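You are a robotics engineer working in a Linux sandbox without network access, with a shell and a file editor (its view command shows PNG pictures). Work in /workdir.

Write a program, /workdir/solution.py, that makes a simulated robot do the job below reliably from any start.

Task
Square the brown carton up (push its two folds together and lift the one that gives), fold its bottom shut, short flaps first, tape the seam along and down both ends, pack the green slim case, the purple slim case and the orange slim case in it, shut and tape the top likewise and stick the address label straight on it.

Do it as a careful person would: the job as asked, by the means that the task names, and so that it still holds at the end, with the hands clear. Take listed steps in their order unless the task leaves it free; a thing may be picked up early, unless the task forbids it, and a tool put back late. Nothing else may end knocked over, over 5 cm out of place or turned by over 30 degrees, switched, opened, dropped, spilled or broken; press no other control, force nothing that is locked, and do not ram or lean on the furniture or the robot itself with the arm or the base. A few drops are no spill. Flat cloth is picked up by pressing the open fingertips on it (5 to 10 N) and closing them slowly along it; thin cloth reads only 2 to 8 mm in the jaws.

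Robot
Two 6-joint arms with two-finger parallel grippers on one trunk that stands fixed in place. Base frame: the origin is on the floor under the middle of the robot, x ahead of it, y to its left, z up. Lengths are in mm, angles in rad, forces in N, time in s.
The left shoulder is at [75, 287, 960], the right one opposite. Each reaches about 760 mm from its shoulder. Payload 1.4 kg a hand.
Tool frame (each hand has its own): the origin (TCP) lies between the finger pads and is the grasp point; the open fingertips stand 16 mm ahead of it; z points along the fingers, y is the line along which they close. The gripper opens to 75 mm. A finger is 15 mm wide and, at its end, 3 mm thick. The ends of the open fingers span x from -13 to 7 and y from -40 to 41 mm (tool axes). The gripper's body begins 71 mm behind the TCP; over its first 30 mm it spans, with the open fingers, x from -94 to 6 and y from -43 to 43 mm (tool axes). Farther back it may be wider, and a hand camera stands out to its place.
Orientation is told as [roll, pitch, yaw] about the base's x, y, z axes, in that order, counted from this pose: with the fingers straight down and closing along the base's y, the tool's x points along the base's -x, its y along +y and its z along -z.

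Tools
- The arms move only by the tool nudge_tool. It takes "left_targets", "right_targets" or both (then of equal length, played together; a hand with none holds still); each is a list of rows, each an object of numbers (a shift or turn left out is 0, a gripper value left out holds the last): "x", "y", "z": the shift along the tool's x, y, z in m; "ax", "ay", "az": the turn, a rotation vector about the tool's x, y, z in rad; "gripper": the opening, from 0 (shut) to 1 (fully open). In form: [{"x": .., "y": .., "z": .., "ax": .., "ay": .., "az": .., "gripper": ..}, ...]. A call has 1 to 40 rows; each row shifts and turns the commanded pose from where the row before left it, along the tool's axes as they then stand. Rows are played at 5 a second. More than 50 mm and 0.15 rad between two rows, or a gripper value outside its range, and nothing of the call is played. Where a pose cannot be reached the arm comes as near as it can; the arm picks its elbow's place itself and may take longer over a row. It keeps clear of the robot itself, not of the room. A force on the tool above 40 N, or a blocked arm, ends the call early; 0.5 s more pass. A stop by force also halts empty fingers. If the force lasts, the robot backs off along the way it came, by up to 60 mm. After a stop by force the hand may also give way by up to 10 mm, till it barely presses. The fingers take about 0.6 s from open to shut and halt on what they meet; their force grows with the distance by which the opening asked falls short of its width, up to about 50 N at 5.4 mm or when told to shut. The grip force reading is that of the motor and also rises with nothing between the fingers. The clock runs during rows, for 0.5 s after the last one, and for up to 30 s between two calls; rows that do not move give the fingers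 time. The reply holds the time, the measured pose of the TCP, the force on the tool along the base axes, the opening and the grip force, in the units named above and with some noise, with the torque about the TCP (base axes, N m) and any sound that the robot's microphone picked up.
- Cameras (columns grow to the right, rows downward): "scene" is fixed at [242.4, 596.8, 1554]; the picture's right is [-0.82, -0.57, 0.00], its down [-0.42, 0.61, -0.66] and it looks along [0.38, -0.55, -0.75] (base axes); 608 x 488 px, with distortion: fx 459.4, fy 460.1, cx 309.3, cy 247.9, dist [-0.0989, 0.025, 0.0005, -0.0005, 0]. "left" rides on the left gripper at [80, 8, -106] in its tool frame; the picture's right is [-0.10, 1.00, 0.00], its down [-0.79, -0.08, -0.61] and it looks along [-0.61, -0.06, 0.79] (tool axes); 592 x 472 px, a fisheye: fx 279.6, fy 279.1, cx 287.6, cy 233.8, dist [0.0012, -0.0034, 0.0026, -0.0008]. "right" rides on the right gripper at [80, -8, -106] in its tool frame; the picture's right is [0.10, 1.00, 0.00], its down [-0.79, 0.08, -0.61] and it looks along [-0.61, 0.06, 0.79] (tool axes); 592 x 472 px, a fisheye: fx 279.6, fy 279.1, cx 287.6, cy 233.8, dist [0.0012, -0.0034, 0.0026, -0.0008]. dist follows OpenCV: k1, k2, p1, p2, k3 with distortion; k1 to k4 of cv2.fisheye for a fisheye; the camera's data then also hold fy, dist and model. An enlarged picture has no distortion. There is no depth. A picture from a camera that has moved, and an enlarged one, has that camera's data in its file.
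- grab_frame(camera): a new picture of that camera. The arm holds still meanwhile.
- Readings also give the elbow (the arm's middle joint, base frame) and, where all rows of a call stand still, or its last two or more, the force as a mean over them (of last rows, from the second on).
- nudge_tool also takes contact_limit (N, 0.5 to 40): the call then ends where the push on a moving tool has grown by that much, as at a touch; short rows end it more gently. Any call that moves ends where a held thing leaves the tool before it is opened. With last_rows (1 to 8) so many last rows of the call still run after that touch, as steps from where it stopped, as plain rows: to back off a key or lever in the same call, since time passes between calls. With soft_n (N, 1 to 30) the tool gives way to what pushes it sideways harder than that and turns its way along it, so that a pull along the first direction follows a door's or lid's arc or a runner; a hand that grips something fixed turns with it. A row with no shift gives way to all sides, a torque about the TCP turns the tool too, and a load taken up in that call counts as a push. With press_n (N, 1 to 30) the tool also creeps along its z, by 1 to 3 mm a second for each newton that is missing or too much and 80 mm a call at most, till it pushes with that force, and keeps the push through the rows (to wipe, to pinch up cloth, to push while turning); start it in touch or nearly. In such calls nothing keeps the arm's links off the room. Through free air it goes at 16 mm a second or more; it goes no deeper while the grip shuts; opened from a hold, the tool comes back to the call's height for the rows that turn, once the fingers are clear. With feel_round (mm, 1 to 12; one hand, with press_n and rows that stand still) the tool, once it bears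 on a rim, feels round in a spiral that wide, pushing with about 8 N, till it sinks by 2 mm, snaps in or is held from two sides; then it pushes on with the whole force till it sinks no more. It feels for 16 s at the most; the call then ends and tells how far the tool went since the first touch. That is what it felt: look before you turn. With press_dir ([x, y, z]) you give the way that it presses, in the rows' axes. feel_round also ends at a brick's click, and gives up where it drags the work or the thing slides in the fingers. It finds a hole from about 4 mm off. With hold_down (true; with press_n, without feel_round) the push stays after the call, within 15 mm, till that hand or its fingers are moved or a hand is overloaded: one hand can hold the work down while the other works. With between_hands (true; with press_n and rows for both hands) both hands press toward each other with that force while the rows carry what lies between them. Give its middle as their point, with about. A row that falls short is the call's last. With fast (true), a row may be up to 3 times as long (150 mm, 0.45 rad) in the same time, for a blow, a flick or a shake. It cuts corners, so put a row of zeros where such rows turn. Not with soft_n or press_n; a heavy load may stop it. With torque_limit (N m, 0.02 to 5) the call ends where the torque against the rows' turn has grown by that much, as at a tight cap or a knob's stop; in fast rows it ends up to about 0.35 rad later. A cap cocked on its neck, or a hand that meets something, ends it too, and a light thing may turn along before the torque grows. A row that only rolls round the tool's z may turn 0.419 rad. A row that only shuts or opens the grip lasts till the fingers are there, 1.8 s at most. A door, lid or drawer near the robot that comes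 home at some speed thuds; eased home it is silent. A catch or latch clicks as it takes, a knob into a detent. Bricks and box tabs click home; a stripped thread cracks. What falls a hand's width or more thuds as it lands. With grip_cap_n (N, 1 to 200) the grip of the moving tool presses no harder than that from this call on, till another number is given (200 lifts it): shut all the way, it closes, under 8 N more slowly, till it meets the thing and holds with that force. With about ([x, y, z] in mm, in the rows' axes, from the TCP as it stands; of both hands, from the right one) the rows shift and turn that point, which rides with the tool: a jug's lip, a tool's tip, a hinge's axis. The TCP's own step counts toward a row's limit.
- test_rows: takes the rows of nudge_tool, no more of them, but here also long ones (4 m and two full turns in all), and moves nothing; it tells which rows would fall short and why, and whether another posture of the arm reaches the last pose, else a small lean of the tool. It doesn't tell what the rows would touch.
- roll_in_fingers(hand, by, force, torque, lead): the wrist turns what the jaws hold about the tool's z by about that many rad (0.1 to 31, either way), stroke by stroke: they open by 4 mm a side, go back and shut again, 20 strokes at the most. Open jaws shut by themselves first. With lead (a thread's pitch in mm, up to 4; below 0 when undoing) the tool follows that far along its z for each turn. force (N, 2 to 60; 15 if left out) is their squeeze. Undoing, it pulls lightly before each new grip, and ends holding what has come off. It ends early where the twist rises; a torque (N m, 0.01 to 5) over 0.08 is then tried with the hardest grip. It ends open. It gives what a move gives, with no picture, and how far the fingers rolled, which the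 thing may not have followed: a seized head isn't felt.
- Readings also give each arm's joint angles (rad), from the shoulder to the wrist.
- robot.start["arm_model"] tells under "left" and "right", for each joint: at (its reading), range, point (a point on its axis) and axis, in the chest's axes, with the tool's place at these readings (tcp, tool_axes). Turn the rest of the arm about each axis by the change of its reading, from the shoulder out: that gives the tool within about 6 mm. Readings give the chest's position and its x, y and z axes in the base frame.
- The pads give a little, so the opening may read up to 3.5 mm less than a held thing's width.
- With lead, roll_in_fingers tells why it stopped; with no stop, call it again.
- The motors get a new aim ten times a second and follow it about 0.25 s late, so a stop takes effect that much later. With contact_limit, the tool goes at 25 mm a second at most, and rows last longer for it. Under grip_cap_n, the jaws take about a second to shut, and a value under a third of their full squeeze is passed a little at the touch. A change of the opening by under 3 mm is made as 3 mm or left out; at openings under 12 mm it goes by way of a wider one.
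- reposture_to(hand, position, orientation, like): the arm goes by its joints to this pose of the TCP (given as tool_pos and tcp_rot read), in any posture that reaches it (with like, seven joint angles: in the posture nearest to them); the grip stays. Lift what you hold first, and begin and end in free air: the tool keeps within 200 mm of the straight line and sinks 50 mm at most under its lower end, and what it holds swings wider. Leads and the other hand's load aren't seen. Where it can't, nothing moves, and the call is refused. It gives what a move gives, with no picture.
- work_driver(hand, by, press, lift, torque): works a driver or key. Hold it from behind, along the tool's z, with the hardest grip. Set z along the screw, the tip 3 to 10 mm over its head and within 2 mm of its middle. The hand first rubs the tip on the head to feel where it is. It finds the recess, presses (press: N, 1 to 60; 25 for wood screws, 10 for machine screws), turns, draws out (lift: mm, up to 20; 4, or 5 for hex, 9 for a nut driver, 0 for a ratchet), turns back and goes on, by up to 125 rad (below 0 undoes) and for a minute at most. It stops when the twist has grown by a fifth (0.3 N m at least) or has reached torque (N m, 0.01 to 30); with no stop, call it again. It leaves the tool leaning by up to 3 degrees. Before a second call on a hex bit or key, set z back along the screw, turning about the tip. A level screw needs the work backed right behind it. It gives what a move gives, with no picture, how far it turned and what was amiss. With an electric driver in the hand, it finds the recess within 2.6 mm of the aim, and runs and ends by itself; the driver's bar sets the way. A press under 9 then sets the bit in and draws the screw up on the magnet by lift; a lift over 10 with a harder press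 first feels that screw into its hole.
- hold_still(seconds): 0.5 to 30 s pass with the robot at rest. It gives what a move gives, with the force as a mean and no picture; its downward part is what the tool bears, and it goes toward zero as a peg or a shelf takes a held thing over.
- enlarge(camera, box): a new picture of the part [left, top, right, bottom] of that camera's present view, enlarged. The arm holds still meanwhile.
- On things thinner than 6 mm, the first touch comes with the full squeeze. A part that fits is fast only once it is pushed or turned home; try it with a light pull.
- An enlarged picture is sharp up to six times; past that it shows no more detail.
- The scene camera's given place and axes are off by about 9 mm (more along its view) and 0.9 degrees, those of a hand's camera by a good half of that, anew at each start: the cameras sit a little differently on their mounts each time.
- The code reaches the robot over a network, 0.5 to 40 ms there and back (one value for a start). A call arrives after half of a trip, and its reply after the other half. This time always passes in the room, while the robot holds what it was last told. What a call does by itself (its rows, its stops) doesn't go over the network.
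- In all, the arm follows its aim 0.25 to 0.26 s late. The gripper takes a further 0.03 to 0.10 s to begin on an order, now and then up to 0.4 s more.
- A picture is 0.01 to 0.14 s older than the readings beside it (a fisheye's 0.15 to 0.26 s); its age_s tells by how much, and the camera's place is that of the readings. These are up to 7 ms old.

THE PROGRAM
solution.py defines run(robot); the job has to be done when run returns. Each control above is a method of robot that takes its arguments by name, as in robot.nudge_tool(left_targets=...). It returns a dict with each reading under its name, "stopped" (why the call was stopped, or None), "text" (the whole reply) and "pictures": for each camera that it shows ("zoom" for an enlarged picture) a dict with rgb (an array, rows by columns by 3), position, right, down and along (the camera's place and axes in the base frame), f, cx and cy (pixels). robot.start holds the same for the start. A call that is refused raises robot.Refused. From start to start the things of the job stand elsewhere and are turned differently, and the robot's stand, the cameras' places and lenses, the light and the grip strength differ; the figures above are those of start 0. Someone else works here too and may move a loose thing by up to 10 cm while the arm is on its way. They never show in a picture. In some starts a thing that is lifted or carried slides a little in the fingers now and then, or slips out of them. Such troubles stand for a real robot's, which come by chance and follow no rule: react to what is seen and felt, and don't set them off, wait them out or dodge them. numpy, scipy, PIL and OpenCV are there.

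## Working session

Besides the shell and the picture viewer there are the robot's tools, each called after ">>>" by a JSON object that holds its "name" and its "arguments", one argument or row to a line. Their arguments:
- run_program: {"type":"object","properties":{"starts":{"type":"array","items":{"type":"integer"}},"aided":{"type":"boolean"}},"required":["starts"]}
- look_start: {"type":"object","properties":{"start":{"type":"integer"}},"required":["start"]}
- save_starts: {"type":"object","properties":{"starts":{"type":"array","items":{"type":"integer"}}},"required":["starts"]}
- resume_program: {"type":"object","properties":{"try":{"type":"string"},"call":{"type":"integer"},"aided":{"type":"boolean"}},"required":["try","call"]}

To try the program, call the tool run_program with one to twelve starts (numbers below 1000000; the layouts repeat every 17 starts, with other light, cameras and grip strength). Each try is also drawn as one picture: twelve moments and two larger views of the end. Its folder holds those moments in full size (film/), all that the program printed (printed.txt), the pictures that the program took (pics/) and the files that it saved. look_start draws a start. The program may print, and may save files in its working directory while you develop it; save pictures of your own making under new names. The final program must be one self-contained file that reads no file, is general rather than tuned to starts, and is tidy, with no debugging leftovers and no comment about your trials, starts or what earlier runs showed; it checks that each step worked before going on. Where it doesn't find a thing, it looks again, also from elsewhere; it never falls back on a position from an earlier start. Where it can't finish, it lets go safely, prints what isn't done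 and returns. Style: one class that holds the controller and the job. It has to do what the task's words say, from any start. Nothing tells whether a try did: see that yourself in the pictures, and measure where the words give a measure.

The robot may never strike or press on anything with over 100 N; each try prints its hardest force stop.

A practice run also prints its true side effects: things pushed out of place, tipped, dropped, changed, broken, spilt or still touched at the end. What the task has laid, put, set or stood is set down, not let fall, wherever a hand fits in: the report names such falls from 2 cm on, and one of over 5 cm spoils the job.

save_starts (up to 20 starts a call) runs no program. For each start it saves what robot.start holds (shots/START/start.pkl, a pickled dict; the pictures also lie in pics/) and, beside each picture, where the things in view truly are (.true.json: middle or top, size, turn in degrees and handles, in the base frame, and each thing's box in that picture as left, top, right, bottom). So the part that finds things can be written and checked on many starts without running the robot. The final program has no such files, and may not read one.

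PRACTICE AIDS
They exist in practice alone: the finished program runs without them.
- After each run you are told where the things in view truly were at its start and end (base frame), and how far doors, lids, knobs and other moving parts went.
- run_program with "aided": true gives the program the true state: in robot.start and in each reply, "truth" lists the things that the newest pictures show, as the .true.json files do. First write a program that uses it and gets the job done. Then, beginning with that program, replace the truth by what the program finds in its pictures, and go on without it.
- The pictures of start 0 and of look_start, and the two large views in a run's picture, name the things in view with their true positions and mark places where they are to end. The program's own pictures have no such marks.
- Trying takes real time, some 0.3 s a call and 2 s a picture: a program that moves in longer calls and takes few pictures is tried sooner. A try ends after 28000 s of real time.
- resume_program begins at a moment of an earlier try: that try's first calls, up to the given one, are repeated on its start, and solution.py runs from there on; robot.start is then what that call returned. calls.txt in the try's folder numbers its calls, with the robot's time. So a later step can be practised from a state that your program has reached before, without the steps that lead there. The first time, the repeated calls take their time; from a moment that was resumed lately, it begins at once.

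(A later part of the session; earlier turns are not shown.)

>>> {"name": "run_program", "arguments": {
  "starts": [0,2,7,10,13,5],
  "aided": true
}}

```text
start 0: the program ran to its end; ended at 373 s after 262 calls; force stops 0; side effects: none; picture: runs/098_start0/film.png
truly, at the start (base frame, mm): brown carton middle [535.0, 235.0, 742.0], turned -90.0 degrees; green slim case middle [399.0, -202.0, 759.0], turned -61.0 degrees; brown carton inside top [490.0, 235.0, 828.0], turned -90.0 degrees; purple slim case middle [501.0, -175.0, 759.0], turned -90.0 degrees; orange slim case middle [604.0, -195.0, 759.0], turned 71.0 degrees; address label middle [705.0, -180.0, 815.0], turned -90.0 degrees; brown carton back bottom flap middle [441.0, 65.0, 752.0], turned to 0.0 degrees (shut 90.0, open 0.0); brown carton right bottom flap middle [445.0, 40.0, 745.0], turned to -0.0 degrees (shut 90.0, open 0.0); brown carton front bottom flap middle [441.0, 235.0, 742.0], turned to 0.0 degrees (shut 90.0, open 0.0); brown carton left bottom flap middle [445.0, 260.0, 749.0], turned to 0.0 degrees (shut 90.0, open 0.0); brown carton back wall middle [535.0, 65.0, 752.0], turned to 178.0 degrees (shut 90.0, open 0.0); brown carton left wall middle [535.0, 260.0, 749.0], turned to 2.0 degrees (shut 90.0, open 0.0); brown carton back top flap middle [629.0, 65.0, 752.0], turned to 0.0 degrees (shut 90.0, open 0.0)
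truly, at the end (base frame, mm): brown carton middle [448.0, 185.0, 742.0], turned -89.0 degrees; green slim case middle [399.0, -202.0, 759.0], turned -61.0 degrees; purple slim case middle [501.0, -175.0, 759.0], turned -90.0 degrees; orange slim case middle [604.0, -195.0, 759.0], turned 71.0 degrees; address label middle [705.0, -180.0, 815.0], turned -90.0 degrees; brown carton left bottom flap middle [356.0, 279.0, 828.0], turned to -0.0 degrees (shut 90.0, open 0.0); brown carton back bottom flap middle [355.0, 151.0, 913.0], turned to 0.0 degrees (shut 90.0, open 0.0); brown carton left wall middle [446.0, 281.0, 828.0], turned to 79.3 degrees (shut 90.0, open 0.0); brown carton back wall middle [449.0, 154.0, 913.0], turned to 100.7 degrees (shut 90.0, open 0.0); brown carton front bottom flap middle [354.0, 183.0, 742.0], turned to 0.0 degrees (shut 90.0, open 0.0); brown carton left top flap middle [536.0, 283.0, 828.0], turned to -0.0 degrees (shut 90.0, open 0.0); brown carton right bottom flap middle [361.0, 55.0, 827.0], turned to -0.0 degrees (shut 90.0, open 0.0); brown carton back top flap middle [543.0, 156.0, 913.0], turned to 0.0 degrees (shut 90.0, open 0.0); brown carton right wall middle [451.0, 57.0, 827.0], turned to 79.3 degrees (shut 90.0, open 0.0); brown carton front top flap middle [542.0, 187.0, 742.0], turned to 0.0 degrees (shut 90.0, open 0.0); red tape gun middle [569.0, 484.0, 769.0], turned 10.0 degrees
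truly, parts that move: brown carton back bottom flap turns from 90 (shut) to 0 (open) degrees: 0 at the start, 0 to 0 on the way, 0 at the end; brown carton right bottom flap turns from 90 (shut) to 0 (open) degrees: -0 at the start, -0 to -0 on the way, -0 at the end; brown carton front bottom flap turns from 90 (shut) to 0 (open) degrees: 0 at the start, 0 to 0 on the way, 0 at the end; brown carton left bottom flap turns from 90 (shut) to 0 (open) degrees: 0 at the start, 0 to 0 on the way, -0 at the end; brown carton back wall turns from 90 (shut) to 0 (open) degrees: 178 at the start, 45 to 178 on the way, 100.7 at the end; brown carton left wall turns from 90 (shut) to 0 (open) degrees: 2 at the start, 2 to 135 on the way, 79.3 at the end; brown carton back top flap turns from 90 (shut) to 0 (open) degrees: 0 at the start, 0 to 0 on the way, 0 at the end; brown carton left top flap turns from 90 (shut) to 0 (open) degrees: 0 at the start, 0 to 0 on the way, -0 at the end
Trouble: the carton is not as it should be.
Trouble: the carton is not as it should be.
Trouble: the carton is not as it should be.
Trouble: the carton is not as it should be.
Trouble: the tape gun was not found.
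Trouble: the tape gun was not found.
Trouble: the tape gun was not found.
Trouble: the tape gun was not found.
Not done: squaring the carton up, shutting and taping the bottom, turning the carton over, packing the cases, shutting and taping the top, sticking the label on, putting the tape gun back.

start 2: the program ran to its end; ended at 221 s after 142 calls; force stops 0; side effects: none; picture: runs/098_start2/film.png
truly, at the start (base frame, mm): brown carton middle [356.0, 221.0, 742.0], turned -66.0 degrees; green slim case middle [278.0, -229.0, 759.0], turned -87.0 degrees; brown carton inside top [316.0, 202.0, 828.0], turned -66.0 degrees; purple slim case middle [351.0, -175.0, 759.0], turned -90.0 degrees; orange slim case middle [428.0, -169.0, 759.0], turned 81.0 degrees; address label middle [542.0, -159.0, 815.0], turned -107.0 degrees; brown carton back bottom flap middle [340.0, 27.0, 752.0], turned to 0.0 degrees (shut 90.0, open 0.0); brown carton back wall middle [426.0, 66.0, 752.0], turned to 178.0 degrees (shut 90.0, open 0.0); brown carton front bottom flap middle [271.0, 182.0, 742.0], turned to 0.0 degrees (shut 90.0, open 0.0); brown carton left bottom flap middle [264.0, 206.0, 749.0], turned to 0.0 degrees (shut 90.0, open 0.0); brown carton left wall middle [346.0, 243.0, 749.0], turned to 2.0 degrees (shut 90.0, open 0.0); brown carton back top flap middle [512.0, 104.0, 752.0], turned to 0.0 degrees (shut 90.0, open 0.0); brown carton front top flap middle [442.0, 259.0, 742.0], turned to 0.0 degrees (shut 90.0, open 0.0); brown carton left top flap middle [428.0, 280.0, 749.0], turned to 0.0 degrees (shut 90.0, open 0.0); label feeder middle [566.0, -167.0, 777.0], turned -107.0 degrees; leaflet middle [690.0, 188.0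, 873.0], turned -84.0 degrees
truly, at the end (base frame, mm): brown carton middle [356.0, 221.0, 742.0], turned -66.0 degrees; green slim case middle [278.0, -229.0, 759.0], turned -87.0 degrees; brown carton inside top [316.0, 202.0, 828.0], turned -66.0 degrees; purple slim case middle [351.0, -175.0, 759.0], turned -90.0 degrees; orange slim case middle [428.0, -169.0, 759.0], turned 81.0 degrees; address label middle [542.0, -159.0, 815.0], turned -107.0 degrees; brown carton left bottom flap middle [264.0, 206.0, 749.0], turned to 0.0 degrees (shut 90.0, open 0.0); brown carton left wall middle [346.0, 243.0, 749.0], turned to 2.0 degrees (shut 90.0, open 0.0); brown carton front bottom flap middle [271.0, 182.0, 742.0], turned to 0.0 degrees (shut 90.0, open 0.0); brown carton left top flap middle [428.0, 280.0, 749.0], turned to 0.0 degrees (shut 90.0, open 0.0); red tape gun middle [437.0, 497.0, 769.0], turned -3.0 degrees; brown carton front top flap middle [442.0, 259.0, 742.0], turned to 0.0 degrees (shut 90.0, open 0.0); brown carton right bottom flap middle [354.0, 6.0, 745.0], turned to -0.0 degrees (shut 90.0, open 0.0); brown carton back bottom flap middle [340.0, 27.0, 752.0], turned to 0.0 degrees (shut 90.0, open 0.0); label feeder middle [566.0, -167.0, 777.0], turned -107.0 degrees; brown carton back wall middle [426.0, 66.0, 752.0], turned to 178.0 degrees (shut 90.0, open 0.0)
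truly, parts that move: brown carton back bottom flap turns from 90 (shut) to 0 (open) degrees: 0 at the start, 0 to 0 on the way, 0 at the end; brown carton back wall turns from 90 (shut) to 0 (open) degrees: 178 at the start, 178 to 178 on the way, 178 at the end; brown carton front bottom flap turns from 90 (shut) to 0 (open) degrees: 0 at the start, 0 to 0 on the way, 0 at the end; brown carton left bottom flap turns from 90 (shut) to 0 (open) degrees: 0 at the start, 0 to 0 on the way, 0 at the end; brown carton left wall turns from 90 (shut) to 0 (open) degrees: 2 at the start, 2 to 2 on the way, 2 at the end; brown carton back top flap turns from 90 (shut) to 0 (open) degrees: 0 at the start, 0 to 0 on the way, 0 at the end; brown carton front top flap turns from 90 (shut) to 0 (open) degrees: 0 at the start, 0 to 0 on the way, 0 at the end; brown carton left top flap turns from 90 (shut) to 0 (open) degrees: 0 at the start, 0 to 0 on the way, 0 at the end
Trouble: an arm could not reach its place.
Trouble: an arm could not reach its place.
Trouble: an arm could not reach its place.
Trouble: an arm could not reach its place.
Not done: squaring the carton up, shutting and taping the bottom, turning the carton over, packing the cases, shutting and taping the top, sticking the label on.

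start 7: the program ran to its end; ended at 676 s after 432 calls; force stops 0; side effects: none; picture: runs/098_start7/film.png
truly, at the start (base frame, mm): brown carton middle [429.0, 213.0, 742.0], turned -95.0 degrees; green slim case middle [267.0, -225.0, 759.0], turned -90.0 degrees; brown carton inside top [385.0, 217.0, 828.0], turned -95.0 degrees; purple slim case middle [351.0, -225.0, 759.0], turned -90.0 degrees; orange slim case middle [435.0, -225.0, 759.0], turned -90.0 degrees; address label middle [555.0, -230.0, 815.0], turned -90.0 degrees; brown carton left bottom flap middle [342.0, 247.0, 749.0], turned to 0.0 degrees (shut 90.0, open 0.0); brown carton front bottom flap middle [336.0, 222.0, 742.0], turned to 0.0 degrees (shut 90.0, open 0.0); brown carton left wall middle [432.0, 238.0, 749.0], turned to 2.0 degrees (shut 90.0, open 0.0); brown carton back bottom flap middle [320.0, 53.0, 752.0], turned to 0.0 degrees (shut 90.0, open 0.0); brown carton back wall middle [413.0, 44.0, 752.0], turned to 178.0 degrees (shut 90.0, open 0.0); brown carton right bottom flap middle [322.0, 28.0, 745.0], turned to -0.0 degrees (shut 90.0, open 0.0); brown carton right wall middle [411.0, 19.0, 745.0], turned to 2.0 degrees (shut 90.0, open 0.0); brown carton left top flap middle [521.0, 230.0, 749.0], turned to 0.0 degrees (shut 90.0, open 0.0); brown carton front top flap middle [523.0, 204.0, 742.0], turned to 0.0 degrees (shut 90.0, open 0.0); brown carton back top flap middle [507.0, 35.0, 752.0], turned to 0.0 degrees (shut 90.0, open 0.0)
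truly, at the end (base frame, mm): brown carton middle [399.0, 74.0, 876.0], turned -142.0 degrees; green slim case middle [267.0, -225.0, 759.0], turned -90.0 degrees; brown carton inside top [453.0, 6.0, 921.0], turned -142.0 degrees; purple slim case middle [351.0, -225.0, 759.0], turned -90.0 degrees; orange slim case middle [435.0, -225.0, 759.0], turned -90.0 degrees; address label middle [555.0, -230.0, 815.0], turned -90.0 degrees; brown carton right wall middle [365.0, -64.0, 876.0], turned to 89.8 degrees (shut 90.0, open 0.0); brown carton right bottom flap middle [399.0, -37.0, 925.0], turned to 87.4 degrees (shut 90.0, open 0.0); brown carton back bottom flap middle [486.0, -36.0, 955.0], turned to 49.7 degrees (shut 90.0, open 0.0); red tape gun middle [414.0, 435.0, 769.0], turned 13.0 degrees; brown carton right top flap middle [366.0, -63.0, 787.0], turned to 1.1 degrees (shut 90.0, open 0.0); brown carton back wall middle [507.0, -62.0, 876.0], turned to 90.2 degrees (shut 90.0, open 0.0); brown carton front bottom flap middle [420.0, 47.0, 954.0], turned to 52.4 degrees (shut 90.0, open 0.0); brown carton back top flap middle [506.0, -61.0, 783.0], turned to 1.7 degrees (shut 90.0, open 0.0); brown carton left bottom flap middle [506.0, 49.0, 925.0], turned to 87.5 degrees (shut 90.0, open 0.0); label feeder middle [581.0, -230.0, 777.0], turned -90.0 degrees
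truly, parts that move: brown carton left bottom flap turns from 90 (shut) to 0 (open) degrees: 0 at the start, -0.4 to 117.2 on the way, 87.5 at the end; brown carton front bottom flap turns from 90 (shut) to 0 (open) degrees: 0 at the start, -1.4 to 90.3 on the way, 52.4 at the end; brown carton left wall turns from 90 (shut) to 0 (open) degrees: 2 at the start, 2 to 135 on the way, 89.8 at the end; brown carton back bottom flap turns from 90 (shut) to 0 (open) degrees: 0 at the start, -1.2 to 90.3 on the way, 49.7 at the end; brown carton back wall turns from 90 (shut) to 0 (open) degrees: 178 at the start, 45 to 178 on the way, 90.2 at the end; brown carton right bottom flap turns from 90 (shut) to 0 (open) degrees: -0 at the start, -1 to 123.1 on the way, 87.4 at the end; brown carton right wall turns from 90 (shut) to 0 (open) degrees: 2 at the start, 2 to 135 on the way, 89.8 at the end; brown carton left top flap turns from 90 (shut) to 0 (open) degrees: 0 at the start, 0 to 0.1 on the way, 0.1 at the end
Trouble: an arm could not reach its place.
Trouble: an arm could not reach its place.
Trouble: an arm could not reach its place.
Trouble: an arm could not reach its place.
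Trouble: the hand missed the handle of the tape gun.
Not done: shutting and taping the bottom, turning the carton over, packing the cases, shutting and taping the top, sticking the label on.

start 10: the program ran to its end; ended at 927 s after 636 calls; force stops 0; side effects: none; picture: runs/098_start10/film.png
truly, at the start (base frame, mm): green slim case middle [377.0, -252.0, 759.0], turned 94.0 degrees; brown carton inside top [463.0, 184.0, 828.0], turned -113.0 degrees; purple slim case middle [458.0, -203.0, 759.0], turned -85.0 degrees; orange slim case middle [538.0, -222.0, 759.0], turned -88.0 degrees; address label middle [625.0, -260.0, 815.0], turned -83.0 degrees; brown carton back bottom flap middle [352.0, 47.0, 752.0], turned to 0.0 degrees (shut 90.0, open 0.0); brown carton right wall middle [429.0, -13.0, 745.0], turned to 2.0 degrees (shut 90.0, open 0.0); brown carton right bottom flap middle [346.0, 22.0, 745.0], turned to -0.0 degrees (shut 90.0, open 0.0); brown carton back wall middle [439.0, 11.0, 752.0], turned to 178.0 degrees (shut 90.0, open 0.0); brown carton right top flap middle [512.0, -47.0, 745.0], turned to -0.0 degrees (shut 90.0, open 0.0); brown carton back top flap middle [525.0, -26.0, 752.0], turned to 0.0 degrees (shut 90.0, open 0.0); brown carton front bottom flap middle [418.0, 203.0, 742.0], turned to 0.0 degrees (shut 90.0, open 0.0); brown carton left bottom flap middle [431.0, 225.0, 749.0], turned to 0.0 degrees (shut 90.0, open 0.0); label feeder middle [651.0, -257.0, 777.0], turned -83.0 degrees; brown carton left wall middle [514.0, 190.0, 749.0], turned to 2.0 degrees (shut 90.0, open 0.0); brown carton front top flap middle [591.0, 131.0, 742.0], turned to 0.0 degrees (shut 90.0, open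 0.0)
truly, at the end (base frame, mm): brown carton middle [394.0, 119.0, 792.0], turned 0.0 degrees; green slim case middle [415.0, 91.0, 766.0], turned 0.0 degrees; purple slim case middle [421.0, -27.0, 766.0], turned 180.0 degrees; orange slim case middle [538.0, -222.0, 759.0], turned -88.0 degrees; address label middle [626.0, -260.0, 815.0], turned -83.0 degrees; brown carton back top flap middle [394.0, -54.0, 886.0], turned to 1.1 degrees (shut 90.0, open 0.0); brown carton left top flap middle [281.0, 32.0, 882.0], turned to -0.8 degrees (shut 90.0, open 0.0); brown carton front top flap middle [394.0, 119.0, 886.0], turned to 0.3 degrees (shut 90.0, open 0.0); brown carton back wall middle [394.0, -55.0, 792.0], turned to 89.9 degrees (shut 90.0, open 0.0); brown carton left wall middle [282.0, 32.0, 792.0], turned to 90.1 degrees (shut 90.0, open 0.0); brown carton back bottom flap middle [394.0, -11.0, 742.0], turned to 90.1 degrees (shut 90.0, open 0.0); brown carton right top flap middle [506.0, 33.0, 882.0], turned to -0.8 degrees (shut 90.0, open 0.0); brown carton left bottom flap middle [325.0, 32.0, 746.0], turned to 89.9 degrees (shut 90.0, open 0.0); brown carton right wall middle [506.0, 32.0, 792.0], turned to 90.1 degrees (shut 90.0, open 0.0); brown carton right bottom flap middle [462.0, 33.0, 746.0], turned to 89.9 degrees (shut 90.0, open 0.0)
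truly, parts that move: brown carton back bottom flap turns from 90 (shut) to 0 (open) degrees: 0 at the start, -1.3 to 90.3 on the way, 90.1 at the end; brown carton right wall turns from 90 (shut) to 0 (open) degrees: 2 at the start, 2 to 135 on the way, 90.1 at the end; brown carton right bottom flap turns from 90 (shut) to 0 (open) degrees: -0 at the start, -0 to 127.4 on the way, 89.9 at the end; brown carton back wall turns from 90 (shut) to 0 (open) degrees: 178 at the start, 45 to 178 on the way, 89.9 at the end; brown carton right top flap turns from 90 (shut) to 0 (open) degrees: -0 at the start, -3.4 to 1.2 on the way, -0.8 at the end; brown carton back top flap turns from 90 (shut) to 0 (open) degrees: 0 at the start, -1.2 to 7.8 on the way, 1.1 at the end; brown carton front bottom flap turns from 90 (shut) to 0 (open) degrees: 0 at the start, -2.8 to 90.3 on the way, 90.2 at the end; brown carton left bottom flap turns from 90 (shut) to 0 (open) degrees: 0 at the start, -0.7 to 121.3 on the way, 89.9 at the end
Trouble: reposture_to was refused: it found no way there; nothing moved.
Trouble: the hand missed the orange case.
Trouble: the hand missed the orange case.
Trouble: the hand missed the orange case.
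Trouble: the hand missed the orange case.
Not done: packing the cases, shutting and taping the top, sticking the label on.

start 13: the program ran to its end; ended at 1290 s after 868 calls; force stops 1, the hardest at 166 N; side effects: none; picture: runs/098_start13/film.png
truly, at the start (base frame, mm): brown carton middle [527.0, 230.0, 742.0], turned -101.0 degrees; green slim case middle [343.0, -290.0, 759.0], turned 97.0 degrees; brown carton inside top [483.0, 239.0, 828.0], turned -101.0 degrees; purple slim case middle [433.0, -161.0, 759.0], turned -79.0 degrees; orange slim case middle [541.0, -141.0, 759.0], turned -85.0 degrees; address label middle [626.0, -148.0, 815.0], turned -90.0 degrees; brown carton back bottom flap middle [401.0, 82.0, 752.0], turned to 0.0 degrees (shut 90.0, open 0.0); brown carton right bottom flap middle [400.0, 57.0, 745.0], turned to -0.0 degrees (shut 90.0, open 0.0); brown carton front bottom flap middle [435.0, 249.0, 742.0], turned to 0.0 degrees (shut 90.0, open 0.0); brown carton left bottom flap middle [443.0, 272.0, 749.0], turned to 0.0 degrees (shut 90.0, open 0.0); brown carton back wall middle [493.0, 63.0, 752.0], turned to 178.0 degrees (shut 90.0, open 0.0); brown carton right wall middle [488.0, 39.0, 745.0], turned to 2.0 degrees (shut 90.0, open 0.0); brown carton left wall middle [531.0, 255.0, 749.0], turned to 2.0 degrees (shut 90.0, open 0.0); brown carton back top flap middle [585.0, 45.0, 752.0], turned to 0.0 degrees (shut 90.0, open 0.0); brown carton front top flap middle [618.0, 212.0, 742.0], turned to 0.0 degrees (shut 90.0, open 0.0); brown carton left top flap middle [620.0, 237.0, 749.0], turned to 0.0 degrees (shut 90.0, open 0.0)
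truly, at the end (base frame, mm): brown carton middle [395.0, 136.0, 792.0], turned -4.0 degrees; green slim case middle [407.0, 107.0, 766.0], turned -4.0 degrees; purple slim case middle [397.0, -11.0, 767.0], turned 175.0 degrees; orange slim case middle [534.0, -143.0, 759.0], turned -85.0 degrees; address label middle [628.0, -147.0, 816.0], turned -89.0 degrees; brown carton back top flap middle [383.0, -37.0, 887.0], turned to 0.4 degrees (shut 90.0, open 0.0); brown carton front top flap middle [395.0, 137.0, 886.0], turned to -0.7 degrees (shut 90.0, open 0.0); brown carton left top flap middle [276.0, 58.0, 883.0], turned to -1.5 degrees (shut 90.0, open 0.0); brown carton back wall middle [383.0, -38.0, 793.0], turned to 90.3 degrees (shut 90.0, open 0.0); brown carton left wall middle [277.0, 57.0, 793.0], turned to 89.7 degrees (shut 90.0, open 0.0); brown carton back bottom flap middle [386.0, 5.0, 742.0], turned to 89.7 degrees (shut 90.0, open 0.0); brown carton right top flap middle [501.0, 41.0, 883.0], turned to -1.3 degrees (shut 90.0, open 0.0)
truly, parts that move: brown carton back bottom flap turns from 90 (shut) to 0 (open) degrees: 0 at the start, -1.2 to 90.3 on the way, 89.7 at the end; brown carton right bottom flap turns from 90 (shut) to 0 (open) degrees: -0 at the start, -0.4 to 121 on the way, 89.8 at the end; brown carton front bottom flap turns from 90 (shut) to 0 (open) degrees: 0 at the start, -1.5 to 90.3 on the way, 90.1 at the end; brown carton left bottom flap turns from 90 (shut) to 0 (open) degrees: 0 at the start, -0.6 to 115 on the way, 89.8 at the end; brown carton back wall turns from 90 (shut) to 0 (open) degrees: 178 at the start, 45.9 to 178 on the way, 90.3 at the end; brown carton right wall turns from 90 (shut) to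 0 (open) degrees: 2 at the start, 2 to 134.1 on the way, 89.7 at the end; brown carton left wall turns from 90 (shut) to 0 (open) degrees: 2 at the start, 2 to 134.1 on the way, 89.7 at the end; brown carton back top flap turns from 90 (shut) to 0 (open) degrees: 0 at the start, -1.6 to 7.7 on the way, 0.4 at the end
Trouble: the roller lost the carton.
Trouble: the roller lost the carton.
Trouble: the hand missed the orange case.
Trouble: the hand missed the orange case.
Trouble: the hand missed the orange case.
Trouble: the arms were stopped: stopped in row 2 (right hand): the force on the tool passed its limit at 166 N (the readings are from after the stop); the commanded pose is now the measured one.
Not done: packing the cases, shutting and taping the top, sticking the label on.

start 5: the program ran to its end; ended at 552 s after 362 calls; force stops 0; side effects: none; picture: runs/098_start5/film.png
truly, at the start (base frame, mm): brown carton middle [489.0, 241.0, 742.0], turned -98.0 degrees; green slim case middle [329.0, -151.0, 759.0], turned -91.0 degrees; brown carton inside top [445.0, 247.0, 828.0], turned -98.0 degrees; purple slim case middle [409.0, -195.0, 759.0], turned -92.0 degrees; orange slim case middle [487.0, -153.0, 759.0], turned -88.0 degrees; address label middle [595.0, -196.0, 815.0], turned -56.0 degrees; brown carton back bottom flap middle [373.0, 85.0, 752.0], turned to 0.0 degrees (shut 90.0, open 0.0); brown carton front bottom flap middle [396.0, 254.0, 742.0], turned to 0.0 degrees (shut 90.0, open 0.0); brown carton left bottom flap middle [403.0, 278.0, 749.0], turned to 0.0 degrees (shut 90.0, open 0.0); brown carton back wall middle [466.0, 73.0, 752.0], turned to 178.0 degrees (shut 90.0, open 0.0); brown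 carton left wall middle [492.0, 266.0, 749.0], turned to 2.0 degrees (shut 90.0, open 0.0); brown carton back top flap middle [559.0, 61.0, 752.0], turned to 0.0 degrees (shut 90.0, open 0.0); brown carton front top flap middle [582.0, 229.0, 742.0], turned to 0.0 degrees (shut 90.0, open 0.0); brown carton left top flap middle [581.0, 255.0, 749.0], turned to 0.0 degrees (shut 90.0, open 0.0); label feeder middle [616.0, -181.0, 777.0], turned -56.0 degrees
truly, at the end (base frame, mm): brown carton middle [318.0, 125.0, 876.0], turned -156.0 degrees; green slim case middle [329.0, -178.0, 759.0], turned -89.0 degrees; brown carton inside top [354.0, 45.0, 921.0], turned -156.0 degrees; purple slim case middle [409.0, -195.0, 759.0], turned -92.0 degrees; orange slim case middle [487.0, -156.0, 759.0], turned -88.0 degrees; address label middle [595.0, -196.0, 815.0], turned -56.0 degrees; brown carton front bottom flap middle [318.0, 125.0, 970.0], turned to -0.7 degrees (shut 90.0, open 0.0); brown carton back bottom flap middle [380.0, -37.0, 970.0], turned to 0.9 degrees (shut 90.0, open 0.0); brown carton right bottom flap middle [247.0, -2.0, 966.0], turned to 0.2 degrees (shut 90.0, open 0.0); brown carton back wall middle [380.0, -38.0, 876.0], turned to 93.3 degrees (shut 90.0, open 0.0); brown carton right wall middle [247.0, -2.0, 876.0], turned to 86.7 degrees (shut 90.0, open 0.0); brown carton front top flap middle [319.0, 124.0, 783.0], turned to 1.4 degrees (shut 90.0, open 0.0); brown carton left bottom flap middle [427.0, 79.0, 958.0], turned to 37.1 degrees (shut 90.0, open 0.0); brown carton back top flap middle [380.0, -38.0, 783.0], turned to -0.4 degrees (shut 90.0, open 0.0); brown carton right top flap middle [248.0, -2.0, 787.0], turned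 to 1.1 degrees (shut 90.0, open 0.0); brown carton left wall middle [452.0, 89.0, 876.0], turned to 86.7 degrees (shut 90.0, open 0.0)
truly, parts that move: brown carton back bottom flap turns from 90 (shut) to 0 (open) degrees: 0 at the start, -1.2 to 2.3 on the way, 0.9 at the end; brown carton front bottom flap turns from 90 (shut) to 0 (open) degrees: 0 at the start, -2.2 to 4.2 on the way, -0.7 at the end; brown carton left bottom flap turns from 90 (shut) to 0 (open) degrees: 0 at the start, -1.1 to 66.8 on the way, 37.1 at the end; brown carton back wall turns from 90 (shut) to 0 (open) degrees: 178 at the start, 46.3 to 178 on the way, 93.3 at the end; brown carton left wall turns from 90 (shut) to 0 (open) degrees: 2 at the start, 2 to 133.7 on the way, 86.7 at the end; brown carton back top flap turns from 90 (shut) to 0 (open) degrees: 0 at the start, -1 to 3.2 on the way, -0.4 at the end; brown carton front top flap turns from 90 (shut) to 0 (open) degrees: 0 at the start, -2.1 to 2.2 on the way, 1.4 at the end; brown carton left top flap turns from 90 (shut) to 0 (open) degrees: 0 at the start, 0 to 0.1 on the way, 0.1 at the end
Trouble: the far flap did not fold.
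Trouble: a hand missed its flap.
Trouble: a hand missed its flap.
Trouble: the far flap did not fold.
Trouble: the hand missed the handle of the tape gun.
Not done: shutting and taping the bottom, turning the carton over, packing the cases, shutting and taping the top, sticking the label on.
```

```bash
cd /workdir; ls; wc -l src/*.py; ls runs | tail -10
```

```text
core.py
dev
log.txt
pics
runs
shots
solution.py
src
start0
  140 src/0_geometry.py
  142 src/1_vision.py
  229 src/2_shapes.py
  291 src/4_motion.py
   66 src/5_find.py
  204 src/6_open.py
   96 src/7_close.py
  214 src/8_tape.py
  148 src/90_pack.py
   93 src/91_label.py
   62 src/92_job.py
 1685 total
094_start4
095_start4
096_start4
097_start4
098_start0
098_start10
098_start13
098_start2
098_start5
098_start7
```

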